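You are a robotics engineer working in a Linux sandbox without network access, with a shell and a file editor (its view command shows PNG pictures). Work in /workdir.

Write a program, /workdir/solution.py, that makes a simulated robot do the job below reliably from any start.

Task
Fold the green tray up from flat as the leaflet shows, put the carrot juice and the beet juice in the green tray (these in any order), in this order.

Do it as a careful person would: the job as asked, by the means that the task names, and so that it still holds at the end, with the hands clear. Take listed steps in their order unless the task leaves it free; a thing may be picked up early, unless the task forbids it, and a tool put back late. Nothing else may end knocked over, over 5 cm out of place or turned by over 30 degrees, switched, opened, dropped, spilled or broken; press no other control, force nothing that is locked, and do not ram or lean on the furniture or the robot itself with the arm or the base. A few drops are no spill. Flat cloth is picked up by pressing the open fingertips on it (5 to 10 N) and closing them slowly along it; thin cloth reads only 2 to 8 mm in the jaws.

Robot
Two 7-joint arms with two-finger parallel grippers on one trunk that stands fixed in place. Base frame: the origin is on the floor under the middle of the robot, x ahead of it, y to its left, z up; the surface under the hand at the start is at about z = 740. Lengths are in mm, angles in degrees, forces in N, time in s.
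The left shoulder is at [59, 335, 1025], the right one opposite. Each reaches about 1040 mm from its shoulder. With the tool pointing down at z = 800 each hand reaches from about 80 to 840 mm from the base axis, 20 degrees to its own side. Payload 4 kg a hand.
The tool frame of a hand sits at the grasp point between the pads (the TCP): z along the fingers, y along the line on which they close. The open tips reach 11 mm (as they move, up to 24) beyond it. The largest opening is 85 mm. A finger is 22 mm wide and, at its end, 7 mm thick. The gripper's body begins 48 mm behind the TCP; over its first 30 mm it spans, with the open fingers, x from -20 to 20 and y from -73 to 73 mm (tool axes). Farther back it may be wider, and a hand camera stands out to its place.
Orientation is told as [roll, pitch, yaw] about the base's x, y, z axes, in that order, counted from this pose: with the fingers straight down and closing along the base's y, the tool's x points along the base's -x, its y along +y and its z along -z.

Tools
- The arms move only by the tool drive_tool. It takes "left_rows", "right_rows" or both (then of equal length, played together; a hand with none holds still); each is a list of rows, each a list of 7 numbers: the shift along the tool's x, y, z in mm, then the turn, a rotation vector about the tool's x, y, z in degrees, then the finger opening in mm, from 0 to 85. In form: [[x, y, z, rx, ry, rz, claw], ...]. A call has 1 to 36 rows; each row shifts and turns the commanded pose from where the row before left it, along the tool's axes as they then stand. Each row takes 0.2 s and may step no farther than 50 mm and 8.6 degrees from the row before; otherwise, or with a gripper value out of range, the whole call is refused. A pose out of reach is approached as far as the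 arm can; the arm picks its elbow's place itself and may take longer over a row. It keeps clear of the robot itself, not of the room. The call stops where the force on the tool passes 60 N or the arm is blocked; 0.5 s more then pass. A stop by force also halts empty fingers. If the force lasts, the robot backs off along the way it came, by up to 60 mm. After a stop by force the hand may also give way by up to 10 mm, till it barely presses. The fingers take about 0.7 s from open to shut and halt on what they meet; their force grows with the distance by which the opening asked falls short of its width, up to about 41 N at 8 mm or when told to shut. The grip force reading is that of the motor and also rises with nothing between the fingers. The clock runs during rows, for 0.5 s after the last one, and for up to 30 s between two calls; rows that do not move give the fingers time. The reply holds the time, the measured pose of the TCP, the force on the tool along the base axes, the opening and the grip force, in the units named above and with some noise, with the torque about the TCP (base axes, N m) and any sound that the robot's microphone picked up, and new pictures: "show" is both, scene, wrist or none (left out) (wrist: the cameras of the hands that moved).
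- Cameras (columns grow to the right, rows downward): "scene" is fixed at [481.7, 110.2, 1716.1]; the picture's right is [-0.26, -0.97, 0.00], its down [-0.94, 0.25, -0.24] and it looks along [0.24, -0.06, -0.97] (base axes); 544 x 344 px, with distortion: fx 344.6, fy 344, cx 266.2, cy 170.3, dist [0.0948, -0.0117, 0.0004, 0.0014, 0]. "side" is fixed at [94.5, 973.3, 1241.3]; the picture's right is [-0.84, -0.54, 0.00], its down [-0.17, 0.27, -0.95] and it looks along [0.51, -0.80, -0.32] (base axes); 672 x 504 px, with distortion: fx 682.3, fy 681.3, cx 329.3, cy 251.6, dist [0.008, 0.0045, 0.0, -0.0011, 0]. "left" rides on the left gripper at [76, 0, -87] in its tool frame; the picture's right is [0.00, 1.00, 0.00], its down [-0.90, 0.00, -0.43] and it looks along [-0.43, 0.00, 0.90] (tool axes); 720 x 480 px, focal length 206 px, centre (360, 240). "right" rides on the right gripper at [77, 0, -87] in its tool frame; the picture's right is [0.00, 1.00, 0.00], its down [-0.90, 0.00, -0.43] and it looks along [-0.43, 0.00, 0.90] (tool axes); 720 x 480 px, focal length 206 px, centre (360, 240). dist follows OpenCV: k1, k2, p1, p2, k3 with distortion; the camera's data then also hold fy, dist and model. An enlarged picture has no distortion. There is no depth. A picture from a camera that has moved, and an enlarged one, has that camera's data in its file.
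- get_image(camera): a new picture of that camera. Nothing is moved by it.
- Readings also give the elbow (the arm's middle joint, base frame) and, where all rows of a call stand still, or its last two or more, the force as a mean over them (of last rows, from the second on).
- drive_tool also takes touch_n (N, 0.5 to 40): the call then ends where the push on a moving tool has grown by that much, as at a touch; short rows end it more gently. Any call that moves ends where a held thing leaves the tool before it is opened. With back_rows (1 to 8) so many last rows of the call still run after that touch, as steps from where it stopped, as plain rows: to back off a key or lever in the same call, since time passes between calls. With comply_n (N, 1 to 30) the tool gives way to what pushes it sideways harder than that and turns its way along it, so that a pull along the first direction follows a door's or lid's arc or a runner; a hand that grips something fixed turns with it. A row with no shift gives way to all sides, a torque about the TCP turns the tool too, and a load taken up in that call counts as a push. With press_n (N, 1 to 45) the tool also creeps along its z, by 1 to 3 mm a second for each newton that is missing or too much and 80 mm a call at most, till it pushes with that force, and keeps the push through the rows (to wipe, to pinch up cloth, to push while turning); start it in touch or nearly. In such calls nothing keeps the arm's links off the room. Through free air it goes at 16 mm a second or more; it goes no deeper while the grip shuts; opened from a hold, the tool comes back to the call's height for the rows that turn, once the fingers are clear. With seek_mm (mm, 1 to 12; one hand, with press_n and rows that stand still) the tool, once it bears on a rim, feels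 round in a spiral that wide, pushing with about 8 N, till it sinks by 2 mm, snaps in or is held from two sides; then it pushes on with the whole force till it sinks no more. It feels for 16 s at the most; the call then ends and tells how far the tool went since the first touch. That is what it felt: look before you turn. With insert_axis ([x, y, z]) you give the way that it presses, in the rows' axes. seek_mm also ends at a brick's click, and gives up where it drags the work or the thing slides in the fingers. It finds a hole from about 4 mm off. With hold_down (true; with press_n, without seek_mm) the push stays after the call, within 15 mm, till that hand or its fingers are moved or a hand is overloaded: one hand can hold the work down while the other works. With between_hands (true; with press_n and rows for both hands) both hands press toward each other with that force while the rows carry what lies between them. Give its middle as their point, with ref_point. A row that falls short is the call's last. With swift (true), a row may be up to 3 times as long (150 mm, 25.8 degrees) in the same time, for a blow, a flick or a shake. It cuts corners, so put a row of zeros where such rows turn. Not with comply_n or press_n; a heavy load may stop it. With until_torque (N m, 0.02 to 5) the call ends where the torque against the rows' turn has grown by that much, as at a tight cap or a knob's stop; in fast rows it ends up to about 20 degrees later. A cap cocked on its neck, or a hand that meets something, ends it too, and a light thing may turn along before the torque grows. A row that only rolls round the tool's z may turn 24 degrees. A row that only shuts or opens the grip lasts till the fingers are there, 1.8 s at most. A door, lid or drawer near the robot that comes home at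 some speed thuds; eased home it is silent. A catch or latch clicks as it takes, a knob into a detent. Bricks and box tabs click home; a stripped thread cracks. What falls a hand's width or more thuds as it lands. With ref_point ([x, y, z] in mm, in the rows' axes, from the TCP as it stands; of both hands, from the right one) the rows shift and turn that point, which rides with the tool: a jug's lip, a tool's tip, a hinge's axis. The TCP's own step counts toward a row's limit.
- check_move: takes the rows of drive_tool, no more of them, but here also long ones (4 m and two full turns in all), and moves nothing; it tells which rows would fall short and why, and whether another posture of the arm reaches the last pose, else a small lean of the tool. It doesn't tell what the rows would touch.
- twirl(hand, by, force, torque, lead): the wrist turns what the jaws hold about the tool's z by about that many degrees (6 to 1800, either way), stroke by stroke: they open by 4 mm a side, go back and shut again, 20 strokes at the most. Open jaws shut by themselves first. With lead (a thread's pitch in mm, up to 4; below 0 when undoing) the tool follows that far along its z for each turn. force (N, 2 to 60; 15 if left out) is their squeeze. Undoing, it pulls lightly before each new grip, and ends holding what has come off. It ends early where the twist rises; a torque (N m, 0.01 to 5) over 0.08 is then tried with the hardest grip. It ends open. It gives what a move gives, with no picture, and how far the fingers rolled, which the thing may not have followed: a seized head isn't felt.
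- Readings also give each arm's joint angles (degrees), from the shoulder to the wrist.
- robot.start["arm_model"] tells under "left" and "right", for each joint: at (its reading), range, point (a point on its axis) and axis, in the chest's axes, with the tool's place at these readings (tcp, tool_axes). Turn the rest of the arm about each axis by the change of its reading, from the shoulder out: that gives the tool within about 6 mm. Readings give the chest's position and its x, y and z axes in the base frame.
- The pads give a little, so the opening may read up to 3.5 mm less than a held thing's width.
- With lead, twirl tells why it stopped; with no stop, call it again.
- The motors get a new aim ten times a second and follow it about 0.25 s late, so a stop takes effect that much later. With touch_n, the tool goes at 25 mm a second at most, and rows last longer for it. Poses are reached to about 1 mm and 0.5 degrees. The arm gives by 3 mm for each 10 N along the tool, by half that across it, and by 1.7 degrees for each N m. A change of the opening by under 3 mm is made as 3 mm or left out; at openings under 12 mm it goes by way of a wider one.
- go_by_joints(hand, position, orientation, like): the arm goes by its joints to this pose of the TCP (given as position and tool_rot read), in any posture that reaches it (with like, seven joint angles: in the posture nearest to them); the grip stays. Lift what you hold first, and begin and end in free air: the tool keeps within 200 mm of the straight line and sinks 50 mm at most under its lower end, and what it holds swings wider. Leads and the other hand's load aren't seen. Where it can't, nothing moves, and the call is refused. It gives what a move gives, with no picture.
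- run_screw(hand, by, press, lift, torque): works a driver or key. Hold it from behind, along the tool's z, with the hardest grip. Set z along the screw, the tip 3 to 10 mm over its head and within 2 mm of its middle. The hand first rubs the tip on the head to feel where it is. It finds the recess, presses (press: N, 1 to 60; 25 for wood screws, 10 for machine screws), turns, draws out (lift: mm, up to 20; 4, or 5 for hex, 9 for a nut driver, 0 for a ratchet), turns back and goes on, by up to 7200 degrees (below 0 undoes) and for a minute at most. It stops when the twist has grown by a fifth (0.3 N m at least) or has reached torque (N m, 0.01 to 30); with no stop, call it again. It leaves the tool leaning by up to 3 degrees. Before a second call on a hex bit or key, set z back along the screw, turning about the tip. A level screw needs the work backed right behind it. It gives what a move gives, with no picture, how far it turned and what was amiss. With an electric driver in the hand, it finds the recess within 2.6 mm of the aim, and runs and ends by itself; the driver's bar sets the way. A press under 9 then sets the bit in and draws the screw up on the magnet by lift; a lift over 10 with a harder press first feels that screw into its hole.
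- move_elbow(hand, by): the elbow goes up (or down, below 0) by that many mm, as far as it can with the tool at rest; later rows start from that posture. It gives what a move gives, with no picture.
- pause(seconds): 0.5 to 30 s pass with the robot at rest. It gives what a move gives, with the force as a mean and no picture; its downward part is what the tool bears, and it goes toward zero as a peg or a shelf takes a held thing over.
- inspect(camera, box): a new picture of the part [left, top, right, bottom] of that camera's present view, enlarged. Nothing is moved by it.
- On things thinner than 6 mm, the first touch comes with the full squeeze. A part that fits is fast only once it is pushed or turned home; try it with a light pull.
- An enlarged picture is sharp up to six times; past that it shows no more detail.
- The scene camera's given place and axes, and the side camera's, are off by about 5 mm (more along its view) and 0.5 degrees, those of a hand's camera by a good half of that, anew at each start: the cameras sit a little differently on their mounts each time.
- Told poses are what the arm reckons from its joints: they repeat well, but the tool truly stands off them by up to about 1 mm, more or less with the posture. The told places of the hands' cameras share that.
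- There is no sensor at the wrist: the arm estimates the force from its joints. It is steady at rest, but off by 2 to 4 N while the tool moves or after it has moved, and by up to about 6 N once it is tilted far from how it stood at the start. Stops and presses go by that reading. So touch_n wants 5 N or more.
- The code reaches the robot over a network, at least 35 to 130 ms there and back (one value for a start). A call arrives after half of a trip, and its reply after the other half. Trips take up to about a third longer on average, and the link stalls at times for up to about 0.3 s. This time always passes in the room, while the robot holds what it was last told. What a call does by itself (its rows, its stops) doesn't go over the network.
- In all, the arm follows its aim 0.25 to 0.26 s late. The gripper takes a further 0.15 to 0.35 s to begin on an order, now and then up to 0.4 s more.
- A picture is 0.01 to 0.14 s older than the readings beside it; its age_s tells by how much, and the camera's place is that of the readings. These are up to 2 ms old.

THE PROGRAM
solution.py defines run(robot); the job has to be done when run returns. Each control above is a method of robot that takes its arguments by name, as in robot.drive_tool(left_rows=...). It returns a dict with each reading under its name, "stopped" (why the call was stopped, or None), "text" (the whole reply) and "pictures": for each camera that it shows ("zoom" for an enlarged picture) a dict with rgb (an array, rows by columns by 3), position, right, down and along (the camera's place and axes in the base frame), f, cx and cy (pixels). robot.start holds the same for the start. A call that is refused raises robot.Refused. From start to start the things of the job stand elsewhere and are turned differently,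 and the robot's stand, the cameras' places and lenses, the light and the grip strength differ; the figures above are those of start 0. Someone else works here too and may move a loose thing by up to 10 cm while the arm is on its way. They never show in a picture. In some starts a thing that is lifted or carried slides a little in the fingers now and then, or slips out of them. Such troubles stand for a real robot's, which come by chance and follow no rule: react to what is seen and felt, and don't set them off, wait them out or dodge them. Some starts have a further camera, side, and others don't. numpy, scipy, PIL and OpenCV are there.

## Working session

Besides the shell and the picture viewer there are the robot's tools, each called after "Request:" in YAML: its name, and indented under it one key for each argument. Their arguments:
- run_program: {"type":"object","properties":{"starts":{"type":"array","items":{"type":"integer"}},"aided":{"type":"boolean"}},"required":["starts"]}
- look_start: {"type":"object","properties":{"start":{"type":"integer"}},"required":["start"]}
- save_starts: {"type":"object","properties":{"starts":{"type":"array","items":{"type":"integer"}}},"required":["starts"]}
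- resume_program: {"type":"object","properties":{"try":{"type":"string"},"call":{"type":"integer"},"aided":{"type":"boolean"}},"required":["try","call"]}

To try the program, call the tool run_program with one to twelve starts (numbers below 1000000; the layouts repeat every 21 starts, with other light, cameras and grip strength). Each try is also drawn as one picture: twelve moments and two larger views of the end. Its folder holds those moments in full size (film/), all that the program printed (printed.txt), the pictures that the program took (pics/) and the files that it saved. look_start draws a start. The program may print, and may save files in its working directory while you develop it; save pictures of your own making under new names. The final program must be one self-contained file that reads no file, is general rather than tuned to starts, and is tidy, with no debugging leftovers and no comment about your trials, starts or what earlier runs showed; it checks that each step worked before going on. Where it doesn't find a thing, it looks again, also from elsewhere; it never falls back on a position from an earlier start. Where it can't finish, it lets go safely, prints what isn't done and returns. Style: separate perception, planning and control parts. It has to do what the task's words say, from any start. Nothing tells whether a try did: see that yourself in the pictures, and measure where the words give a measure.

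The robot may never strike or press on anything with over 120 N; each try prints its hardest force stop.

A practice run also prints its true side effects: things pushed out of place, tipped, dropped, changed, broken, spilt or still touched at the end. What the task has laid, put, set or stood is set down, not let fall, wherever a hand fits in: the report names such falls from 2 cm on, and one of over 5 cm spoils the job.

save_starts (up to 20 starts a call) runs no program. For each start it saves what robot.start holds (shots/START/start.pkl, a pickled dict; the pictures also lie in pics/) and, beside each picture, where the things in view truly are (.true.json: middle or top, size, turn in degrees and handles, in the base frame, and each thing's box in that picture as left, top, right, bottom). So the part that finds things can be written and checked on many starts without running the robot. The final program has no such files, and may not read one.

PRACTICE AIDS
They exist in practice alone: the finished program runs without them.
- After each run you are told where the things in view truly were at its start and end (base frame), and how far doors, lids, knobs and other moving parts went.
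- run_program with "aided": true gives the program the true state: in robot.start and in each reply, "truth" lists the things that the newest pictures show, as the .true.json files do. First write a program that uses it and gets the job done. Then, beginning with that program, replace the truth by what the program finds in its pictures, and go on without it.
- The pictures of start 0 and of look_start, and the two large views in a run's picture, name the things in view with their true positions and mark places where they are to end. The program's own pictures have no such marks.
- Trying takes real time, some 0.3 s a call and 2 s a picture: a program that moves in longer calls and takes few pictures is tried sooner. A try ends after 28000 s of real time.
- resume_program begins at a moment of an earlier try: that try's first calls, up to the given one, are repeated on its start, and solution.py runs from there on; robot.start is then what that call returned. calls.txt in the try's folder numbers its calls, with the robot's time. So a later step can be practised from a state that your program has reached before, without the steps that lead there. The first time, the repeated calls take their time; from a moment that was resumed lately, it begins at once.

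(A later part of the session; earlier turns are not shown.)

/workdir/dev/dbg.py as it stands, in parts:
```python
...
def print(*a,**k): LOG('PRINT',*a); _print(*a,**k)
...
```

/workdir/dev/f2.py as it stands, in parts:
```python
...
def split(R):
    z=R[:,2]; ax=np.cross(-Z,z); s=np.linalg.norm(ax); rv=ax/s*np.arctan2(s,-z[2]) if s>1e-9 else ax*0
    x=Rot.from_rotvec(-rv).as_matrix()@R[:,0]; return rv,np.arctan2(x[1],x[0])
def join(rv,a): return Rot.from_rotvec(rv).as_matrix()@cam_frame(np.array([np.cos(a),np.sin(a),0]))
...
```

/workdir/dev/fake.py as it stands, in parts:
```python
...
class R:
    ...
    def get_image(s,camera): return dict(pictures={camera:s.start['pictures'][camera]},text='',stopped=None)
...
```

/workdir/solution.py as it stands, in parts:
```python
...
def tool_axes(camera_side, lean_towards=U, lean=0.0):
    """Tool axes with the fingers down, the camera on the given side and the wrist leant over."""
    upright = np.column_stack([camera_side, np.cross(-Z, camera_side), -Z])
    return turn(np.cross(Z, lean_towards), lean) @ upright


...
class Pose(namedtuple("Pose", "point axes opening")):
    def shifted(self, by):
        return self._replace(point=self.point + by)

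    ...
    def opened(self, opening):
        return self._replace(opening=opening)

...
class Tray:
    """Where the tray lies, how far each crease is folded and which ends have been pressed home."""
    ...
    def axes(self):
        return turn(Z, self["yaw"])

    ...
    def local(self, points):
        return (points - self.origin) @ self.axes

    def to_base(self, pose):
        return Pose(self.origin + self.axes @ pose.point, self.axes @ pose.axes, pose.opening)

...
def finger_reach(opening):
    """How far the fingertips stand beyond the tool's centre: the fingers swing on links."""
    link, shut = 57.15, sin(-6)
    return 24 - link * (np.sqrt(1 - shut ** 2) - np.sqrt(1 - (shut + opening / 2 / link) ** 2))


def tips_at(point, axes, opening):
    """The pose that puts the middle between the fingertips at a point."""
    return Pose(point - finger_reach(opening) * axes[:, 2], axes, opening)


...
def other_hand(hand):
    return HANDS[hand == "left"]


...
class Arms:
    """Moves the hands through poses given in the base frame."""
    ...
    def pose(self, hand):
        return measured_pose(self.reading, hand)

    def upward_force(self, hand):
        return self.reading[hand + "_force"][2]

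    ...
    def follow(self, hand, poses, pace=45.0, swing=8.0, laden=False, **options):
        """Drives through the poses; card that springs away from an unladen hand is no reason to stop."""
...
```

```bash
cd /workdir && ls runs | tail -40; ls runs/083_start80021/pics | tr '\n' ' ' | cut -c1-3000; echo; grep -rl "no click" runs/*/printed.txt
```

```text
073_start70018
074_start101
074_start103
074_start105
074_start106
074_start120
074_start30
074_start70011
074_start70018
075_start101
076_start101
077_start80000
077_start80001
077_start80002
077_start80003
077_start80004
077_start80005
077_start80006
077_start80007
077_start80008
077_start80009
077_start80010
077_start80011
078_start80011
079_start80011
080_start80011
081_start80011
082_start80011
083_start80012
083_start80013
083_start80014
083_start80015
083_start80016
083_start80017
083_start80018
083_start80019
083_start80020
083_start80021
083_start80022
083_start80023
000_left.json 000_left.png 000_right.json 000_right.png 000_scene.json 000_scene.png 000_side.json 000_side.png 005_scene.json 005_scene.png 009_right.json 009_right.png 013_right.json 013_right.png 020_left.json 020_left.png 024_left.json 024_left.png 032_zoom.json 032_zoom.png 033_scene.json 033_scene.png 038_zoom.json 038_zoom.png 039_left.json 039_left.png 048_zoom.json 048_zoom.png 049_left.json 049_left.png 054_zoom.json 054_zoom.png 055_left.json 055_left.png 063_zoom.json 063_zoom.png 064_right.json 064_right.png 085_zoom.json 085_zoom.png 086_right.json 086_right.png 094_zoom.json 094_zoom.png 095_right.json 095_right.png 101_zoom.json 101_zoom.png 102_left.json 102_left.png 120_zoom.json 120_zoom.png 121_left.json 121_left.png 128_zoom.json 128_zoom.png 129_left.json 129_left.png 135_zoom.json 135_zoom.png 136_left.json 136_left.png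 137_right.json 137_right.png 145_zoom.json 145_zoom.png 146_left.json 146_left.png 147_right.json 147_right.png 156_zoom.json 156_zoom.png 157_left.json 157_left.png 158_right.json 158_right.png 167_zoom.json 167_zoom.png 168_right.json 168_right.png 174_zoom.json 174_zoom.png 175_left.json 175_left.png 176_right.json 176_right.png 184_zoom.json 184_zoom.png 185_left.json 185_left.png 186_right.json 186_right.png 195_zoom.json 195_zoom.png 196_left.json 196_left.png 197_right.json 197_right.png 207_zoom.json 207_zoom.png 208_left.json 208_left.png 209_right.json 209_right.png 218_zoom.json 218_zoom.png 219_left.json 219_left.png 220_right.json 220_right.png 237_zoom.json 237_zoom.png 238_left.json 238_left.png 239_right.json 239_right.png 250_zoom.json 250_zoom.png 251_left.json 251_left.png 252_right.json 252_right.png 268_zoom.json 268_zoom.png 269_left.json 269_left.png 270_right.json 270_right.png 286_zoom.json 286_zoom.png 287_left.json 287_left.png 288_right.json 288_right.png 306_zoom.json 306_zoom.png 307_left.json 307_left.png 308_right.json 308_right.png 324_zoom.json 324_zoom.png 325_left.json 325_left.png 326_right.json 326_right.png 339_zoom.json 339_zoom.png 340_left.json 340_left.png 341_right.json 341_right.png 352_zoom.json 352_zoom.png 353_left.json 353_left.png 354_right.json 354_right.png 367_zoom.json 367_zoom.png 368_left.json 368_left.png 369_right.json 369_right.png 378_zoom.json 378_zoom.png 379_left.json 379_left.png 385_zoom.json 385_zoom.png 386_left.json 386_left.png 387_right.json 387_right.png 401_zoom.json 401_zoom.png 402_left.json 402_left.png 403_right.json 403_right.png 420_zoom.json 420_zoom.png 421_left.json 421_left.png 422_right.json 422_right.png 432_zoom.json 432_zoom.png 433_left.json 433_left.png 434_right.json 434_right.png 441_scene.json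 441_scene.png 445_zoom.json 445_zoom.png 446_right.json 446_right.png 448_zoom.json 448_zoom.png 449_right.json 449_right.png 455_zoom.json 455_zoom.png 456_left.json 456_left.png 465_scene.json 465_scene.png 467_left.json 467_left.png 472_zoom.json 472_zoom.png 473_left.json 473_left.png 475_zoom.json 475_zoom.png 476_left.json 

runs/077_start80011/printed.txt
runs/083_start80020/printed.txt
runs/083_start80021/printed.txt
```

```bash
cd /workdir && grep -n "click" dev/final_047.py dev/final_063.py; diff dev/final_063.py dev/final_077.py | head -150; cat dev/e_press.py; grep -h -B1 -A1 "click" runs/06*/log.txt runs/05*/log.txt 2>/dev/null | head -40
```

```text
dev/final_047.py:1216:    tries, sound = 3, "click"
dev/final_063.py:1225:    tries, sound = 3, "click"
1410c1410,1411
< GRIP_OPENING, RELEASE_OPENING = 2 * BOTTLE_RADIUS - 9, 72.0
---
> GRIP_OPENING = 20.0         # well under the neck's width, so that the fingers follow a bottle that slides
> RELEASE_OPENING = 72.0
1470,1471c1471,1472
<     """The lowest level way from start to end that takes the hand and its bottle clear of things."""
<     for height in (78, 115, 160):
---
>     """The lowest level way from start to end that clears things, and the tray even if the bottle slides to its cap."""
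>     for height in (WALL + 45, 125, 160):
1473c1474
<         way = stacked([ends[0].towards(ends[1], share) for share in np.linspace(0, 1, 12)])
---
>         way = stacked([ends[0].towards(ends[1], share) for share in np.linspace(0, 1, 12)]).opened(2 * BOTTLE_RADIUS)
1815c1816,1819
<         return GRIP_OPENING + 2.5 < self.arms.pose(hand).opening < 2 * BOTTLE_RADIUS + 6
---
>         return GRIP_OPENING + 6 < self.arms.pose(hand).opening < 2 * BOTTLE_RADIUS + 6
> 
>     def holding_body(self, hand):
>         return abs(self.arms.pose(hand).opening - 2 * BOTTLE_RADIUS) < 5
1833c1837
<             if not self.holding_bottle(hand):
---
>             if not self.holding_body(hand):
1884c1888
<         if height > 35:
---
>         if height > (35 if self.holding_body(hand) else 62):    # a bottle that has slid hangs lower
def EDIT(s):
    a=s.arms; t=s.eyes.tray; h='left'; end=-1
    def show(tag):
        SPY.get_image(camera=h); T=SPY.truth; q=a.pose(h); an=[T['green tray '+NAMES[k,end]]['now'] for k in END_PANELS]
        LOG(tag,t.local(q.point+q.axes[:,2]*finger_reach(q.opening)),f'op{q.opening:.1f}',a.reading[h+'_grasp_force'],t.axes.T@a.reading[h+'_force'],an,round(sum(an),1))
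    def at(inner,height,opening): return t.to_base(tips_at(end*(inner+opening/2)*U+height*Z,tool_axes(-V),opening))
    a.follow(h,[at(77,120,21),at(77,15,21)],25); show('in')
    for k in range(2):
        a.follow(h,[at(88,14,0)]*5+[at(88,12,0),at(88,10,0)]+[at(79,12,18)]*5,6); show('again')
    a.follow(h,[at(77,12,21),at(77,70,21),at(88,62,0),at(88,62,0)],25); show('above')
    for z in (54,52,50,48,46):
        a.follow(h,[at(88,z,0)]*2,3); show(z)
    a.follow(h,[at(88,60,0),at(88,120,0)],10); show('off')
    a.robot.pause(seconds=20); show('later')
    raise SystemExit
```

```bash
cd /workdir && sed -n 215,252p runs/083_start80021/calls.txt | awk '{printf "%s %s %s; ", $1,$2,substr($4,1,5)}'; echo; for r in 079 080 081 082; do echo == $r; cat runs/${r}_start80011/printed.txt | head -20; done; cat runs/078_start80011/printed.txt
```

```text
215 382.5 get_i; 216 382.6 get_i; 217 384.4 drive; 218 385.8 drive; 219 387.2 drive; 220 389.9 drive; 221 391.8 drive; 222 393.0 drive; 223 394.2 drive; 224 395.3 drive; 225 397.0 drive; 226 398.2 drive; 227 401.5 drive; 228 403.5 drive; 229 405.2 drive; 230 406.4 drive; 231 406.4 inspe; 232 406.5 get_i; 233 406.6 get_i; 234 408.7 drive; 235 409.9 drive; 236 411.5 drive; 237 415.0 drive; 238 418.4 drive; 239 419.6 drive; 240 420.7 drive; 241 421.9 drive; 242 423.1 drive; 243 424.2 drive; 244 427.6 drive; 245 429.8 drive; 246 431.3 drive; 247 432.5 drive; 248 432.6 inspe; 249 432.7 get_i; 250 432.8 get_i; 251 443.4 go_by; 252 444.4 drive; 
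== 079
519.8 []
[('right inner wall', 95.8, [551.0, -161.0, 768.0]), ('right outer wall', 89.5, [550.0, -166.0, 767.0]), ('right wall top', 83.4, [551.0, -164.0, 793.0])]
== 080
547.8 []
[('right inner wall', 92.6, [551.0, -161.0, 768.0]), ('right outer wall', 89.5, [550.0, -166.0, 767.0]), ('right wall top', 87.9, [551.0, -164.0, 793.0])]
== 081
514.9 []
[('right inner wall', 105.9, [551.0, -161.0, 769.0]), ('right outer wall', 90.4, [550.0, -166.0, 767.0]), ('right wall top', 74.4, [551.0, -163.0, 794.0])]
== 082
511.7 []
[('right wall top', 94.8, [550.0, -164.0, 793.0]), ('right inner wall', 69.6, [551.0, -154.0, 768.0]), ('right outer wall', 89.4, [550.0, -166.0, 767.0])]
   raise the left end 0 | 
   lock the left end 0 | 
   seat the left end 0 |  click, click
   raise the right end 0 | 
   lock the right end 0 | 
   seat the right end 0 |  click, click
Not done: put the carrot juice in the tray; put the beet juice in the tray.
```

```bash
cd /workdir && cat > dev/probe3.py <<'E'

np.set_printoptions(precision=1, suppress=True, linewidth=200)
class Rig:
    def __init__(s, robot, h, end):
        s.robot, s.h, s.end = robot, h, end
        s.a = a = Arms(robot)
        print('start heard:', re.findall(r"heard:(.*)", robot.start['text']), robot.start['clock'])
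        s.T = {}
        s.note(robot.get_image(camera='scene')); s.note(robot.get_image(camera=h))
        g = s.T['green tray']; s.flip = g['yaw'] % 360 < 180
        s.t = Tray(740.0, {'x': g['centre'][0], 'y': g['centre'][1], 'yaw': (g['yaw'] + 180) % 180 - 180})
        o = other_hand(h)
        if a.upward_force(o) > 8: a.aim[o] = a.pressing[o] = a.aim[o].shifted(-a.upward_force(o) / 3 * Z).opened(30)
        s.name = ('left', 'right')[(end > 0) != s.flip]
        cam = s.t.axes.T @ a.pose(h).axes[:, 0]; s.cam = V * np.sign(cam[1])
        print('tray', s.t.place, 'cam', cam, 'holder', a.upward_force(o))
    def note(s, r):
        for t in r.get('truth') or []: s.T[t['name']] = t
    def show(s, tag):
        a, h, t = s.a, s.h, s.t
        s.note(s.robot.get_image(camera=h)); q = a.pose(h)
        P = [s.T.get(f'green tray {s.name} {k}', {}) for k in ('outer wall', 'wall top', 'inner wall')]
        an = [p.get('now', 0) for p in P]
        print(tag, t.local(q.point + q.axes[:, 2] * finger_reach(q.opening)), f'op{q.opening:.1f} g', a.reading[h + '_grasp_force'], 'F', t.axes.T @ a.reading[h + '_force'], an, round(sum(an), 1), 'inner', t.local(np.array(P[2].get('centre', [0, 0, 0.]))), 'HEARD' + a.heard if a.heard else '')
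        a.heard = ''
    def at(s, inner, height, opening, v=0):
        return s.t.to_base(tips_at(s.end * (inner + opening / 2) * U + v * V + height * Z, tool_axes(s.cam), opening))
    def go(s, poses, pace, tag):
        try: s.a.follow(s.h, poses, pace)
        except Setback as e: print('  setback', e)
        s.show(tag)
E
cat > dev/p_a.py <<'E'
def run(robot):
    r = Rig(robot, 'left', -1); at = r.at; r.show('begin')
    r.go([at(88, 120, 0), at(88, 64, 0), at(88, 64, 0)], 25, 'above')
    for z in (52, 49, 46, 43):
        r.go([at(88, z, 0)] * 2, 3, z)
    r.go([at(88, 62, 0)] * 2, 5, 'off')
    for v in (-28, 28):
        r.go([at(88, 62, 0, v)] * 2, 15, f'v{v}')
        r.go([at(88, 47, 0, v)] * 2, 3, 47)
        r.go([at(88, 62, 0, v)] * 2, 5, 'off')
    r.go([at(76, 80, 24), at(76, 14, 24)], 16, 'astride')
    r.go([at(88, 14, 0)] * 6, 6, 'pinch')
    r.go([at(88, 10, 0)] * 2, 2, 'down')
    r.go([at(77, 12, 21)] * 5 + [at(77, 120, 21)], 25, 'out')
    robot.pause(seconds=10); r.show('later')
E
cat > dev/pb.sh <<'E'
#!/bin/bash
cd /workdir; cat dev/final_077.py dev/probe3.py "$@" > solution.py
E
chmod +x dev/pb.sh; dev/pb.sh dev/p_a.py
```

```text
(no output)
```

Request:
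resume_program:
  try: "083_start80021"
  call: 323
  aided: true

```text
start 80021: the program ran to its end; ended at 615 s after 37 calls; force stops 0; side effects: gift is still touched; picture: runs/084_start80021/film.png
truly, at the start (base frame, mm): green tray middle [672.0, 39.0, 741.0], turned -87.0 degrees; carrot juice middle [824.0, 71.0, 806.0], turned 3.0 degrees; green tray inside top [676.0, 39.0, 742.0], turned -87.0 degrees; beet juice middle [854.0, -51.0, 806.0], turned 92.0 degrees; green tray left front ear middle [586.0, 147.0, 741.0], turned to -0.0 degrees (shut 90.0, open 0.0); green tray right front ear middle [597.0, -78.0, 741.0], turned to -0.0 degrees (shut 90.0, open 0.0); juicing bowl middle [640.0, -329.0, 776.0], turned 0.0 degrees; green tray left inner wall middle [663.0, 212.0, 741.0], turned to -0.0 degrees (shut 90.0, open 0.0); green tray right inner wall middle [681.0, -134.0, 741.0], turned to -0.0 degrees (shut 90.0, open 0.0); green tray left wall top middle [664.0, 184.0, 741.0], turned to -0.0 degrees (shut 90.0, open 0.0); green tray right wall top middle [679.0, -106.0, 741.0], turned to -0.0 degrees (shut 90.0, open 0.0); green tray left outer wall middle [666.0, 156.0, 741.0], turned to 0.0 degrees (shut 90.0, open 0.0); green tray right outer wall middle [678.0, -78.0, 741.0], turned to 0.0 degrees (shut 90.0, open 0.0); green tray front wall middle [590.0, 35.0, 741.0], turned to -0.0 degrees (shut 90.0, open 0.0); wiper cage middle [575.0, -463.0, 765.0], turned -90.0 degrees; green tray right back ear middle [758.0, -70.0, 741.0], turned to 0.0 degrees (shut 90.0, open 0.0)
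truly, at the end (base frame, mm): green tray middle [553.0, 82.0, 741.0], turned -92.0 degrees; carrot juice middle [824.0, 71.0, 806.0], turned 3.0 degrees; green tray inside top [557.0, 82.0, 742.0], turned -92.0 degrees; beet juice middle [854.0, -51.0, 806.0], turned 92.0 degrees; green tray right back ear middle [583.0, -8.0, 766.0], turned to 89.8 degrees (shut 90.0, open 0.0); green tray right front ear middle [518.0, -6.0, 766.0], turned to 87.8 degrees (shut 90.0, open 0.0); green tray back wall middle [610.0, 80.0, 767.0], turned to 87.5 degrees (shut 90.0, open 0.0); green tray front wall middle [496.0, 84.0, 767.0], turned to 87.5 degrees (shut 90.0, open 0.0); green tray right outer wall middle [549.0, -35.0, 741.0], turned to 0.7 degrees (shut 90.0, open 0.0); green tray left wall top middle [556.0, 171.0, 793.0], turned to 92.6 degrees (shut 90.0, open 0.0); green tray right wall top middle [549.0, -63.0, 742.0], turned to 1.0 degrees (shut 90.0, open 0.0); green tray left inner wall middle [556.0, 168.0, 767.0], turned to 87.9 degrees (shut 90.0, open 0.0); green tray left outer wall middle [556.0, 173.0, 767.0], turned to 89.5 degrees (shut 90.0, open 0.0); green tray left back ear middle [588.0, 170.0, 766.0], turned to 89.5 degrees (shut 90.0, open 0.0); green tray left front ear middle [523.0, 172.0, 766.0], turned to 89.5 degrees (shut 90.0, open 0.0); green tray right inner wall middle [548.0, -91.0, 743.0], turned to -0.0 degrees (shut 90.0, open 0.0)
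truly, parts that move: green tray left front ear turns from 90 (shut) to 0 (open) degrees: -0 at the start, -75.6 to 160.9 on the way, 89.5 at the end; green tray right front ear turns from 90 (shut) to 0 (open) degrees: -0 at the start, -75.6 to 166.6 on the way, 87.8 at the end; green tray left inner wall turns from 90 (shut) to 0 (open) degrees: -0 at the start, -0 to 105.3 on the way, 87.9 at the end; green tray right inner wall turns from 90 (shut) to 0 (open) degrees: -0 at the start, -0 to -0 on the way, -0 at the end; green tray left wall top turns from 90 (shut) to 0 (open) degrees: -0 at the start, -0 to 103.6 on the way, 92.6 at the end; green tray right wall top turns from 90 (shut) to 0 (open) degrees: -0 at the start, -0 to 1.2 on the way, 1 at the end; green tray left outer wall turns from 90 (shut) to 0 (open) degrees: 0 at the start, 0 to 90.5 on the way, 89.5 at the end; green tray right outer wall turns from 90 (shut) to 0 (open) degrees: 0 at the start, 0 to 0.9 on the way, 0.7 at the end
start heard: [] 576.4
tray [553.  82. -92.] cam [ 0.  1. -0.] holder 18.3
begin [-70.9 -57.5 186.2] op24.1 g 0.0 F [-0.2 -0.4 -0.8] [89.5, 89.9, 90.6] 270.0 inner [-86.  -1.  27.] 
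above [-87.2   0.6  64.6] op0.0 g 18.5 F [-1.3 -0.4  1. ] [89.5, 89.9, 90.6] 270.0 inner [-86.  -1.  27.] 
52 [-87.4   0.3  54.1] op0.0 g 13.1 F [-1.  -1.4  4.3] [89.9, 89.9, 90.6] 270.4 inner [-86.  -1.  27.] 
49 [-86.9   0.4  53.9] op0.0 g 12.9 F [-2.2 -3.2  9.5] [90.5, 89.9, 90.6] 271.0 inner [-86.  -1.  27.] 
46 [-86.9   0.4  53.8] op0.0 g 12.6 F [-2.4 -5.  14.9] [90.5, 89.9, 90.6] 271.0 inner [-86.  -1.  27.] 
43 [-86.7   0.3  53.6] op0.0 g 13.1 F [-2.9 -6.4 20.3] [90.5, 92.2, 88.3] 271.0 inner [-86.  -1.  27.] 
off [-87.6   0.4  62. ] op0.0 g 18.6 F [-2.7 -0.2  0.1] [89.5, 92.2, 88.2] 269.9 inner [-86.1  -0.   27. ] 
v-28 [-87.6 -27.6  61.9] op0.0 g 18.6 F [-1.4  1.  -0.1] [89.5, 92.2, 88.2] 269.9 inner [-86.1  -0.   27. ] 
47 [-86.2 -27.5  53.4] op0.0 g 13.1 F [-1.6 -3.7 12.1] [90.5, 92.2, 88.2] 270.9 inner [-86.1  -0.   27. ] 
off [-87.3 -27.8  61.7] op0.0 g 19.3 F [-1.  -1.7  0.7] [89.5, 92.2, 88.2] 269.9 inner [-86.1  -0.   27. ] 
v28 [-87.   27.9  61.5] op0.0 g 18.3 F [-1.6 -0.8 -1.2] [89.5, 92.2, 88.2] 269.9 inner [-86.1  -0.   27. ] 
47 [-86.2  28.4  53.7] op0.0 g 13.1 F [ 0.4 -5.5 12.1] [90.5, 92.2, 88.2] 270.9 inner [-86.1  -0.   27. ] 
off [-87.4  28.4  62.1] op0.0 g 18.6 F [-0.4  0.1 -1. ] [89.5, 92.2, 88.2] 269.9 inner [-86.1  -0.   27. ] 
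astride [-87.3   0.5  14.2] op24.1 g 0.0 F [0.1 0.1 0. ] [89.5, 92.2, 88.2] 269.9 inner [-86.1  -0.   27. ] 
pinch [-89.1   1.1  14.1] op6.3 g 22.7 F [-2.5 -0.6  1.3] [89.7, 92.7, 87.9] 270.3 inner [-86.1  -0.   27. ] 
down [-89.    1.2  14. ] op6.3 g 22.1 F [-3.3 -2.1  7.4] [89.9, 92.7, 87.9] 270.5 inner [-86.1  -0.   27. ] 
out [-87.    0.8 119.6] op21.7 g 0.1 F [ 0.1 -0.9 -0.1] [89.5, 92.6, 87.9] 270.0 inner [-86.1  -0.   27. ] 
later [-87.    0.8 119.6] op21.7 g 0.1 F [ 0.1 -0.9 -0.1] [89.5, 92.6, 87.9] 270.0 inner [-86.1  -0.   27. ]
```

```bash
cd /workdir && python3 - <<'P'
from PIL import Image, ImageDraw
d='runs/083_start80021/pics/'
names=['238_left','251_left','269_left','287_left','307_left','325_left','237_zoom','250_zoom','268_zoom','286_zoom','306_zoom','324_zoom']
W,H=480,320
m=Image.new('RGB',(W*3,H*4))
for i,n in enumerate(names):
    im=Image.open(d+n+'.png').convert('RGB')
    if 'left' in n: im=im.crop((150,30,570,310))
    im=im.resize((W,H)); ImageDraw.Draw(im).text((4,4),n,fill='yellow'); m.paste(im,(i%3*W,i//3*H))
m.save('m.png')
P
cat > dev/p_b.py <<'E'
def run(robot):
    r = Rig(robot, 'left', -1); r.show('begin')
    print([(n[11:], t.get('now')) for n, t in r.T.items() if 'ear' in n])
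E
dev/pb.sh dev/p_b.py
```

```text
(no output)
```

View /workdir/m.png

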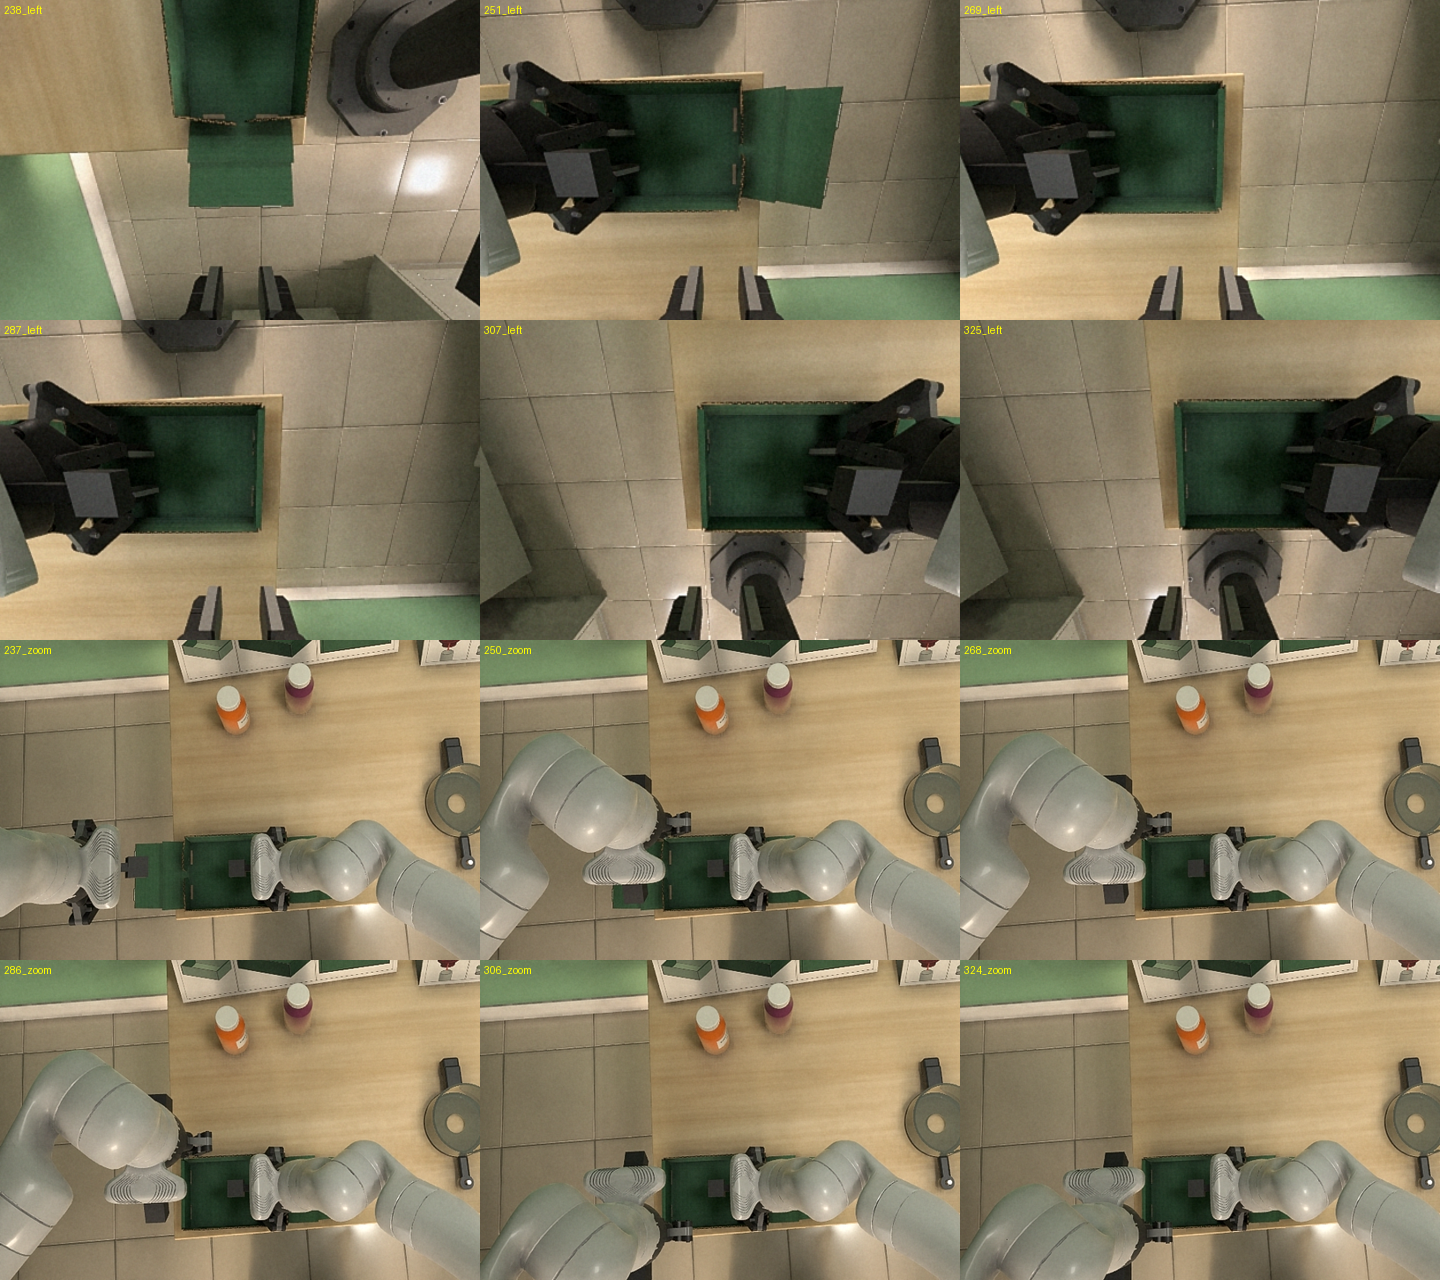

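Request:
resume_program:
  try: "083_start80021"
  call: 238
  aided: true

```text
start 80021: the program ran to its end; ended at 419 s after 3 calls; force stops 0; side effects: gift is still touched; picture: runs/085_start80021/film.png
truly, at the start (base frame, mm): green tray middle [672.0, 39.0, 741.0], turned -87.0 degrees; carrot juice middle [824.0, 71.0, 806.0], turned 3.0 degrees; green tray inside top [676.0, 39.0, 742.0], turned -87.0 degrees; beet juice middle [854.0, -51.0, 806.0], turned 92.0 degrees; green tray left front ear middle [586.0, 147.0, 741.0], turned to -0.0 degrees (shut 90.0, open 0.0); green tray right front ear middle [597.0, -78.0, 741.0], turned to -0.0 degrees (shut 90.0, open 0.0); juicing bowl middle [640.0, -329.0, 776.0], turned 0.0 degrees; green tray left inner wall middle [663.0, 212.0, 741.0], turned to -0.0 degrees (shut 90.0, open 0.0); green tray right inner wall middle [681.0, -134.0, 741.0], turned to -0.0 degrees (shut 90.0, open 0.0); green tray left wall top middle [664.0, 184.0, 741.0], turned to -0.0 degrees (shut 90.0, open 0.0); green tray right wall top middle [679.0, -106.0, 741.0], turned to -0.0 degrees (shut 90.0, open 0.0); green tray left outer wall middle [666.0, 156.0, 741.0], turned to 0.0 degrees (shut 90.0, open 0.0); green tray right outer wall middle [678.0, -78.0, 741.0], turned to 0.0 degrees (shut 90.0, open 0.0); green tray front wall middle [590.0, 35.0, 741.0], turned to -0.0 degrees (shut 90.0, open 0.0); wiper cage middle [575.0, -463.0, 765.0], turned -90.0 degrees; green tray right back ear middle [758.0, -70.0, 741.0], turned to 0.0 degrees (shut 90.0, open 0.0)
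truly, at the end (base frame, mm): green tray middle [552.0, 82.0, 741.0], turned -92.0 degrees; carrot juice middle [824.0, 71.0, 806.0], turned 3.0 degrees; green tray inside top [556.0, 82.0, 742.0], turned -92.0 degrees; beet juice middle [854.0, -51.0, 806.0], turned 92.0 degrees; green tray left wall top middle [554.0, 170.0, 793.0], turned to 88.1 degrees (shut 90.0, open 0.0); green tray left inner wall middle [554.0, 168.0, 768.0], turned to 91.1 degrees (shut 90.0, open 0.0); green tray left outer wall middle [554.0, 173.0, 767.0], turned to 89.4 degrees (shut 90.0, open 0.0); green tray right back ear middle [582.0, -8.0, 767.0], turned to 89.8 degrees (shut 90.0, open 0.0); green tray left back ear middle [587.0, 169.0, 767.0], turned to 89.5 degrees (shut 90.0, open 0.0); green tray left front ear middle [521.0, 171.0, 767.0], turned to 89.5 degrees (shut 90.0, open 0.0); green tray right front ear middle [516.0, -7.0, 767.0], turned to 87.8 degrees (shut 90.0, open 0.0); green tray back wall middle [609.0, 80.0, 767.0], turned to 86.8 degrees (shut 90.0, open 0.0); green tray front wall middle [494.0, 83.0, 767.0], turned to 86.8 degrees (shut 90.0, open 0.0); green tray right outer wall middle [548.0, -35.0, 741.0], turned to 0.0 degrees (shut 90.0, open 0.0); green tray right wall top middle [548.0, -64.0, 741.0], turned to 1.1 degrees (shut 90.0, open 0.0); green tray right inner wall middle [547.0, -91.0, 742.0], turned to 0.0 degrees (shut 90.0, open 0.0)
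truly, parts that move: green tray left front ear turns from 90 (shut) to 0 (open) degrees: -0 at the start, -75.6 to 160.9 on the way, 89.5 at the end; green tray right front ear turns from 90 (shut) to 0 (open) degrees: -0 at the start, -75.6 to 166.6 on the way, 87.8 at the end; green tray left inner wall turns from 90 (shut) to 0 (open) degrees: -0 at the start, -0 to 105.3 on the way, 91.1 at the end; green tray right inner wall turns from 90 (shut) to 0 (open) degrees: -0 at the start, -0 to -0 on the way, 0 at the end; green tray left wall top turns from 90 (shut) to 0 (open) degrees: -0 at the start, -0 to 103.6 on the way, 88.1 at the end; green tray right wall top turns from 90 (shut) to 0 (open) degrees: -0 at the start, -0 to 1.2 on the way, 1.1 at the end; green tray left outer wall turns from 90 (shut) to 0 (open) degrees: 0 at the start, 0 to 90.5 on the way, 89.4 at the end; green tray right outer wall turns from 90 (shut) to 0 (open) degrees: 0 at the start, 0 to 0 on the way, 0 at the end
start heard: [' click, click'] 418.4
tray [552.  82. -92.] cam [ 0. -1.  0.] holder 18.1
begin [-91.2   0.2  50.6] op44.4 g 0.0 F [-1.1 -0.3  0.8] [89.4, 88.1, 91.1] 268.6 inner [-86.  -1.  28.] 
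[('right back ear', 89.8), ('left back ear', 89.5), ('left front ear', 89.5), ('right front ear', 87.8)]
```

```bash
cd /workdir && cat src/21_tray.py src/20_view.py; for r in 083_start80020 077_start80011; do echo; echo $r; python3 - $r <<'P'
import sys
L=[l.split() for l in open(f'/workdir/runs/{sys.argv[1]}/calls.txt') if l[0].isdigit()]
last=0;o=[]
for l in L:
    if l[-1]=='inspect': o.append(f'{l[0]}(+{int(l[0])-last})'); last=int(l[0])
print(' '.join(o))
P
done
```

```text
# ======================================================================== perception: the tray

PLACE = ("x", "y", "yaw")
CARD_GREEN = (0.40, 0.36)       # log ratios of green to red and to blue in neutral light
EDGE_SAMPLES = {key: along_outline(panel.outline, 5.0) for key, panel in PANELS.items()}


def facing_frames(view, tray):
    """Panel frames moved to the card's face that looks at the camera."""
    eye, frames = view.position, {}
    for key, (axes, shift) in tray.panel_frames().items():
        frames[key] = (axes, shift + CARD / 2 * np.sign((eye - shift) @ axes[:, 2]) * axes[:, 2])
    return frames


def tray_silhouette(view, tray):
    outlines = [PANELS[key].outline @ axes.T + shift for key, (axes, shift) in facing_frames(view, tray).items()]
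    pixels = fixed_point(view.pixels(np.vstack(outlines)))
    mask = np.zeros(view.shape, np.uint8)
    for polygon in np.split(pixels, np.cumsum([len(o) for o in outlines])[:-1]):
        cv2.fillConvexPoly(mask, polygon, 1, shift=SUBPIXEL)
    return mask


def overlap(views, tray):
    """Green pixels less other pixels inside the tray's silhouette."""
    total = 0.0
    for view in views:
        mask = tray_silhouette(view, tray)
        total += cv2.mean(view.card, mask)[0] * cv2.countNonZero(mask)
    return total


def agreement(views, tray):
    """From -1 to 1: how green the silhouette is and how little green lies right round it."""
    inside, around = [], []
    for view in views:
        mask = tray_silhouette(view, tray)
        distance = np.linalg.norm(view.position - tray.origin - WALL * Z)
        slack = int(np.clip(3.5 * view.picture["f"] / distance, 2, 10))
        band = cv2.dilate(mask, disc(slack + 4)) > cv2.dilate(mask, disc(slack))
        inside.append(view.card[(cv2.erode(mask, disc(1)) > 0) & ~view.hidden])
        around.append(view.card[band & ~view.hidden])
    inside, around = np.concatenate(inside), np.concatenate(around)
    return min(inside.mean(), (1 - around.clip(0).mean() * 3)) if min(len(inside), len(around)) > 100 else -1.0


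def search_tray(views, tray):
    """Finds the tray, folded as given, anywhere on the table."""
    chart = Chart(tray.level, 4.0)
    green = sum(chart.lay(view, view.card) for view in views)
    best, half = (-np.inf, None), 58
    middle = chart.points[half, half]
    for yaw in np.arange(tray["yaw"] - 90, tray["yaw"] + 90, 4.0):
        shape = chart.draw(tray.changed({"x": middle[0], "y": middle[1], "yaw": yaw}).outlines())
        shape = shape[:2 * half + 1, :2 * half + 1].astype(np.float32)
        border = cv2.dilate(shape, disc(5)) - shape
        match = cv2.filter2D(green, -1, shape / shape.sum() - border / border.sum(), borderType=cv2.BORDER_CONSTANT)
        _, value, _, (column, row) = cv2.minMaxLoc(match)
        if value > best[0]:
            best = (value, (*chart.points[row, column, :2], yaw))
    return fit_silhouette(views, tray.changed(dict(zip(PLACE, best[1]))), dict.fromkeys(PLACE, 4.0))


def fit_silhouette(views, tray, steps):
    """Adjusts the named values, in steps of the given sizes, till the silhouette fits best."""
    def with_values(values):
        return tray.changed(dict(zip(steps, values)))

    start = [tray[key] for key in steps]
    return with_values(pattern_search(lambda v: overlap(views, with_values(v)), start, list(steps.values()), 3)[0])


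def choose_outcomes(views, tray, outcomes):
    """From each list of possible crease angles takes what fits best; in a tie, what is nearest."""
    for choices in outcomes:
        scores = np.array([overlap(views, tray.changed(choice)) for choice in choices])
        changes = np.array([sum(abs(angle - tray[key]) for key, angle in choice.items()) for choice in choices])
        tray = tray.changed(choices[(scores - changes * np.ptp(scores) / 2000).argmax()])
    return tray


def edge_points(view, tray, nudge=0.0):
    """Pixel positions of the sample points on all panels' edges, moved along the edges by nudge."""
    frames = facing_frames(view, tray)
    return view.pixels(np.vstack([(points + nudge * directions) @ frames[key][0].T + frames[key][1]
                                  for key, (points, directions) in EDGE_SAMPLES.items()]))


def edge_trust(view, tray):
    """A weight for each edge sample: on a panel seen edge-on, the brown cut edge hides where the green ends."""
    frames = tray.panel_frames()
    facing = [np.abs(unit(points @ frames[key][0].T + frames[key][1] - view.position) @ frames[key][0][:, 2])
              for key, (points, _) in EDGE_SAMPLES.items()]
    return 0.3 * np.clip(np.concatenate(facing) / 0.6, 0.2, 1) ** 2


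def find_edges(view, tray, search):
    """Which edge samples lie on the silhouette, their normals, and where the green really ends."""
    pixels = edge_points(view, tray)
    normals = unit(edge_points(view, tray, 1.0) - pixels)[:, ::-1] * [1, -1]
    offsets = np.arange(-search - 2, search + 2.1, 0.5)
    mask = tray_silhouette(view, tray).astype(np.float32)
    ends = sample(mask, pixels[:, None] + np.array([-2.5, 2.5])[:, None] * normals[:, None])
    normals = normals * np.where(ends[:, :1] >= ends[:, 1:], 1, -1)
    lines = pixels[:, None] + offsets[:, None] * normals[:, None]
    free = sample(view.hidden.astype(np.float32), lines, 1.0).max(1) == 0
    card, contrast = sample(view.card, lines), sample(view.contrast, lines)
    drop = card[:, :-8] - card[:, 8:] - 0.02 * np.abs(offsets[4:-4])
    window = drop.argmax(1)[:, None] + np.arange(9)
    profile = np.take_along_axis(contrast, window, 1)
    green, other = profile[:, :2].mean(1), profile[:, -2:].mean(1)
    share = np.clip((profile - other[:, None]) / np.maximum(green - other, 1)[:, None], 0, 1)
    found = offsets[window[:, 0]] + 0.5 * (share.sum(1) - 0.5)
    keep = free & (np.abs(ends[:, 0] - ends[:, 1]) > 0.9) & (drop.max(1) > 1.0) & (green - other > 8)
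    return keep, normals[keep], (pixels + found[:, None] * normals)[keep]


def fit_edges(views, tray, spreads, cameras=()):
    """Least-squares fit of the outline to the green edges.

    spreads names the tray's values to adjust and how far each may be off; the mounts of the
    given cameras are adjusted as well.
    """
    prior = np.array([tray[key] for key in spreads] + [0.0] * 6 * len(cameras))
    spread = np.array(list(spreads.values()) + [s for camera in cameras for s in camera.mount_spread])
    values = np.concatenate([prior[:len(spreads)], *[camera.mount for camera in cameras]])

    def apply(values):
        for camera, mount in zip(cameras, values[len(spreads):].reshape(-1, 6)):
            camera.mount = mount
        return tray.changed(dict(zip(spreads, values)))

    for search in (7, 5, 3, 2):
        edges = [find_edges(view, apply(values), search) for view in views]

        def misses(values):
            state = apply(values)
            return np.concatenate([dot(edge_points(view, state)[keep] - found, normals)
                                   for view, (keep, normals, found) in zip(views, edges)])

        trust = np.concatenate([edge_trust(view, apply(values))[keep] for view, (keep, _, _) in zip(views, edges)])
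        miss = misses(values)
        slopes = np.column_stack([(misses(values + 0.05 * e) - miss) / 0.05 for e in np.eye(len(values))])
        change = np.zeros(len(values))
        for _ in range(4):
            weight = trust / (1 + ((miss + slopes @ change) / (0.3 * search)) ** 2)
            change = -np.linalg.solve(slopes.T @ (slopes * weight[:, None]) + np.diag(spread ** -2),
                                      slopes.T @ (miss * weight) + (values - prior) / spread ** 2)
        values = values + change
    return apply(values)


def refit_tray(views, tray, outcomes=()):
    """Fits place and creases anew; creases named in outcomes may have changed by any amount."""
    tray = fit_silhouette(views, choose_outcomes(views, tray, outcomes), dict.fromkeys(PLACE, 2.0))
    tray = choose_outcomes(views, tray, outcomes)
    settled, loose = tray.settled_creases(), [key for choices in outcomes for key in choices[0]]
    spreads = {key: 8.0 if key in loose else 3.0 for key in CREASES
               if key not in settled and (key in loose or tray[key])}
    return fit_edges(views, tray.changed(settled), dict.fromkeys(PLACE, 5.0) | spreads)


def balance_colours(view, tray):
    """Learns a camera's colour cast from the green of the card."""
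    inside = (cv2.erode(tray_silhouette(view, tray), disc(2)) > 0) & ~view.hidden & (view.card > -0.5)
    if inside.sum() > 300:
        red, green, blue = np.median(view.logs[inside], 0)
        view.camera.cast = np.clip([green - red - CARD_GREEN[0], 0, green - blue - CARD_GREEN[1]], -0.25, 0.25)
        view.classify()


# ======================================================================== perception: pictures

SUBPIXEL = 4        # binary places of the coordinates handed to OpenCV's drawing functions


def fixed_point(pixels):
    return np.round(np.clip(pixels, -9000, 9000) * 2 ** SUBPIXEL).astype(np.int32)


def sample(image, pixels, outside=0.0):
    """Bilinear look-up at an array of pixel positions (rows x columns x 2)."""
    return cv2.remap(image, pixels.astype(np.float32), None, cv2.INTER_LINEAR, borderValue=outside)


class Camera:
    """What has been learnt about one camera: its mounting error and its colour cast."""

    def __init__(self, name):
        self.name = name
        self.mount = np.zeros(6)    # shift along and turn about the camera's own axes
        self.mount_spread = (3, 3, 6, 0.3, 0.3, 0.3) if name in HANDS else (5, 5, 12, 0.5, 0.5, 0.5)
        self.cast = np.zeros(3)     # added to the logarithms of red, green and blue


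class View:
    """One picture with its camera, its colour features and the part that the robot may cover."""

    def __init__(self, camera, picture, reading):
        self.camera, self.picture = camera, picture
        self.told_axes = np.column_stack([picture[k] for k in ("right", "down", "along")])
        rgb = picture["rgb"].astype(np.float32)
        self.shape = rgb.shape[:2]
        self.contrast = rgb[..., 1] - rgb[..., 0]
        self.logs = np.log(cv2.GaussianBlur(rgb, (0, 0), 0.7) + 5)
        self.covered = self.sphere_mask(*robot_spheres(reading))
        self.hidden = self.covered.copy()       # by the robot or by a bottle
        self.classify()

    def classify(self):
        """Rates each pixel from -1 (not the card) to 1 (the card); 0 where it may be hidden."""
        self.red, self.green, self.blue = np.moveaxis(self.logs + self.camera.cast.astype(np.float32), -1, 0)
        greenness = np.clip((self.green - self.red - 0.11) / 0.14, -1, 1)
        self.woody = (self.red - self.blue > 0.3) & (self.red > np.log(90))
        self.card = np.where(self.hidden & ~self.woody, np.where(greenness > 0.6, greenness, 0), greenness)

    @property
    def position(self):
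        return self.picture["position"] + self.told_axes @ self.camera.mount[:3]

    def project(self, points):
        """Pixel positions and depths of points, with the camera's mounting error taken out."""
        axes = self.told_axes @ Rotation.from_rotvec(self.camera.mount[3:], degrees=True).as_matrix()
        local = (points - self.position) @ axes
        depth = np.maximum(local[..., 2], 5.0)
        x, y = local[..., 0] / depth, local[..., 1] / depth
        if self.picture.get("dist") is not None:
            k1, k2, p1, p2, k3 = self.picture["dist"]
            r2 = np.minimum(x * x + y * y, 2.0)
            gain = 1 + r2 * (k1 + r2 * (k2 + r2 * k3))
            x, y = (x * gain + 2 * p1 * x * y + p2 * (r2 + 2 * x * x),
                    y * gain + p1 * (r2 + 2 * y * y) + 2 * p2 * x * y)
        column = self.picture["cx"] + self.picture["f"] * x
        row = self.picture["cy"] + self.picture.get("fy", self.picture["f"]) * y
        return np.stack([column, row], -1) - 0.5, local[..., 2]

    def pixels(self, points):
        return self.project(points)[0]

    def sphere_mask(self, centres, radii):
        mask = np.zeros(self.shape, np.uint8)
        for centre, radius in zip(centres, radii + 3):
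            ray = centre - self.position
            distance = np.linalg.norm(ray)
            if distance < 1.2 * radius:
                continue
            rim = turn(ray, np.arange(0, 360, 24)) @ unit(np.cross(ray, [0.3, 0.5, 0.1]))
            pixels, depth = self.project(centre + rim * radius / np.sqrt(1 - (radius / distance) ** 2))
            if depth.min() > 5:
                cv2.fillConvexPoly(mask, fixed_point(pixels), 1, shift=SUBPIXEL)
        return mask > 0


def pattern_search(score, start, steps, rounds):
    """Climbs a score one coordinate at a time, halving the steps whenever none helps."""
    best, steps = np.array(start, float), np.array(steps, float)
    best_score = score(best)
    for _ in range(rounds):
        for _ in range(12):
            before = best_score
            for change in np.vstack([np.diag(steps), -np.diag(steps)]):
                value = score(best + change)
                if value > best_score:
                    best, best_score = best + change, value
            if best_score == before:
                break
        steps = steps / 2
    return best, best_score


class Chart:
    """A square grid of cells on the table's plane."""

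    LOW, SIZE = np.array([100.0, -700.0]), np.array([1100.0, 1400.0])

    def __init__(self, level, cell):
        self.cell = cell
        self.shape = tuple((self.SIZE / cell).astype(int))
        cells = grid(np.arange(self.shape[0]), np.arange(self.shape[1])).reshape(*self.shape, 2)
        self.points = np.dstack([self.LOW + cells * cell, np.full(self.shape, level)])

    def cells(self, points):
        """Column and row of points."""
        return ((points[..., :2] - self.LOW) / self.cell)[..., ::-1]

    def lay(self, view, image, outside=0.0):
        pixels, depth = view.project(self.points)
        return np.where(depth > 20, sample(image.astype(np.float32), pixels, outside), outside).astype(np.float32)

    def read(self, image, points):
        column, row = np.moveaxis(np.round(self.cells(points)).astype(int), -1, 0)
        return image[np.clip(row, 0, self.shape[0] - 1), np.clip(column, 0, self.shape[1] - 1)]

    def draw(self, polygons):
        mask = np.zeros(self.shape, np.uint8)
        for polygon in polygons:
            cv2.fillConvexPoly(mask, fixed_point(self.cells(polygon)), 1, shift=SUBPIXEL)
        return mask


def disc(radius):
    return cv2.getStructuringElement(cv2.MORPH_ELLIPSE, (2 * radius + 1, 2 * radius + 1))


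083_start80020
23(+23) 28(+5) 36(+8) 40(+4) 47(+7) 63(+16) 70(+7) 78(+8) 82(+4) 90(+8) 96(+6) 103(+7) 119(+16) 126(+7) 133(+7) 142(+9) 152(+10) 162(+10) 169(+7) 178(+9) 189(+11) 201(+12) 212(+11) 229(+17) 241(+12) 258(+17) 270(+12) 280(+10) 287(+7) 302(+15) 320(+18) 337(+17) 355(+18) 372(+17) 386(+14) 399(+13) 413(+14) 426(+13) 429(+3) 436(+7) 454(+18) 457(+3)

077_start80011
25(+25) 30(+5) 38(+8) 43(+5) 50(+7) 68(+18) 75(+7) 81(+6) 97(+16) 104(+7) 110(+6) 119(+9) 129(+10) 139(+10) 146(+7) 155(+9) 165(+10) 176(+11) 187(+11) 204(+17) 224(+20) 236(+12) 246(+10) 253(+7) 268(+15) 289(+21) 306(+17) 319(+13) 332(+13) 346(+14) 359(+13) 362(+3) 369(+7) 382(+13) 385(+3) 392(+7)
```

```bash
cd /workdir && cat > dev/p_b.py <<'E'
def run(robot):
    r = Rig(robot, 'right', 1); r.show('begin')
E
dev/pb.sh dev/p_b.py; sed -n 266,307p runs/077_start80011/calls.txt | awk '{printf "%s %s %s; ", $1,$2,substr($4,1,5)}'
```

```text
266 484.5 drive; 267 486.2 drive; 268 486.3 inspe; 269 486.3 get_i; 270 486.4 get_i; 271 491.6 go_by; 272 493.1 drive; 273 494.4 drive; 274 495.8 drive; 275 497.9 drive; 276 499.8 drive; 277 501.0 drive; 278 502.1 drive; 279 503.2 drive; 280 504.8 drive; 281 506.5 drive; 282 507.2 drive; 283 508.4 drive; 284 511.7 drive; 285 514.9 drive; 286 517.0 drive; 287 518.6 drive; 288 519.8 drive; 289 519.8 inspe; 290 519.9 get_i; 291 520.0 get_i; 292 521.5 drive; 293 523.4 drive; 294 525.7 drive; 295 529.2 drive; 296 532.6 drive; 297 533.7 drive; 298 534.9 drive; 299 536.0 drive; 300 537.1 drive; 301 538.3 drive; 302 541.6 drive; 303 544.3 drive; 304 545.9 drive; 305 547.8 drive; 306 547.8 inspe; 307 547.9 get_i; 
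```

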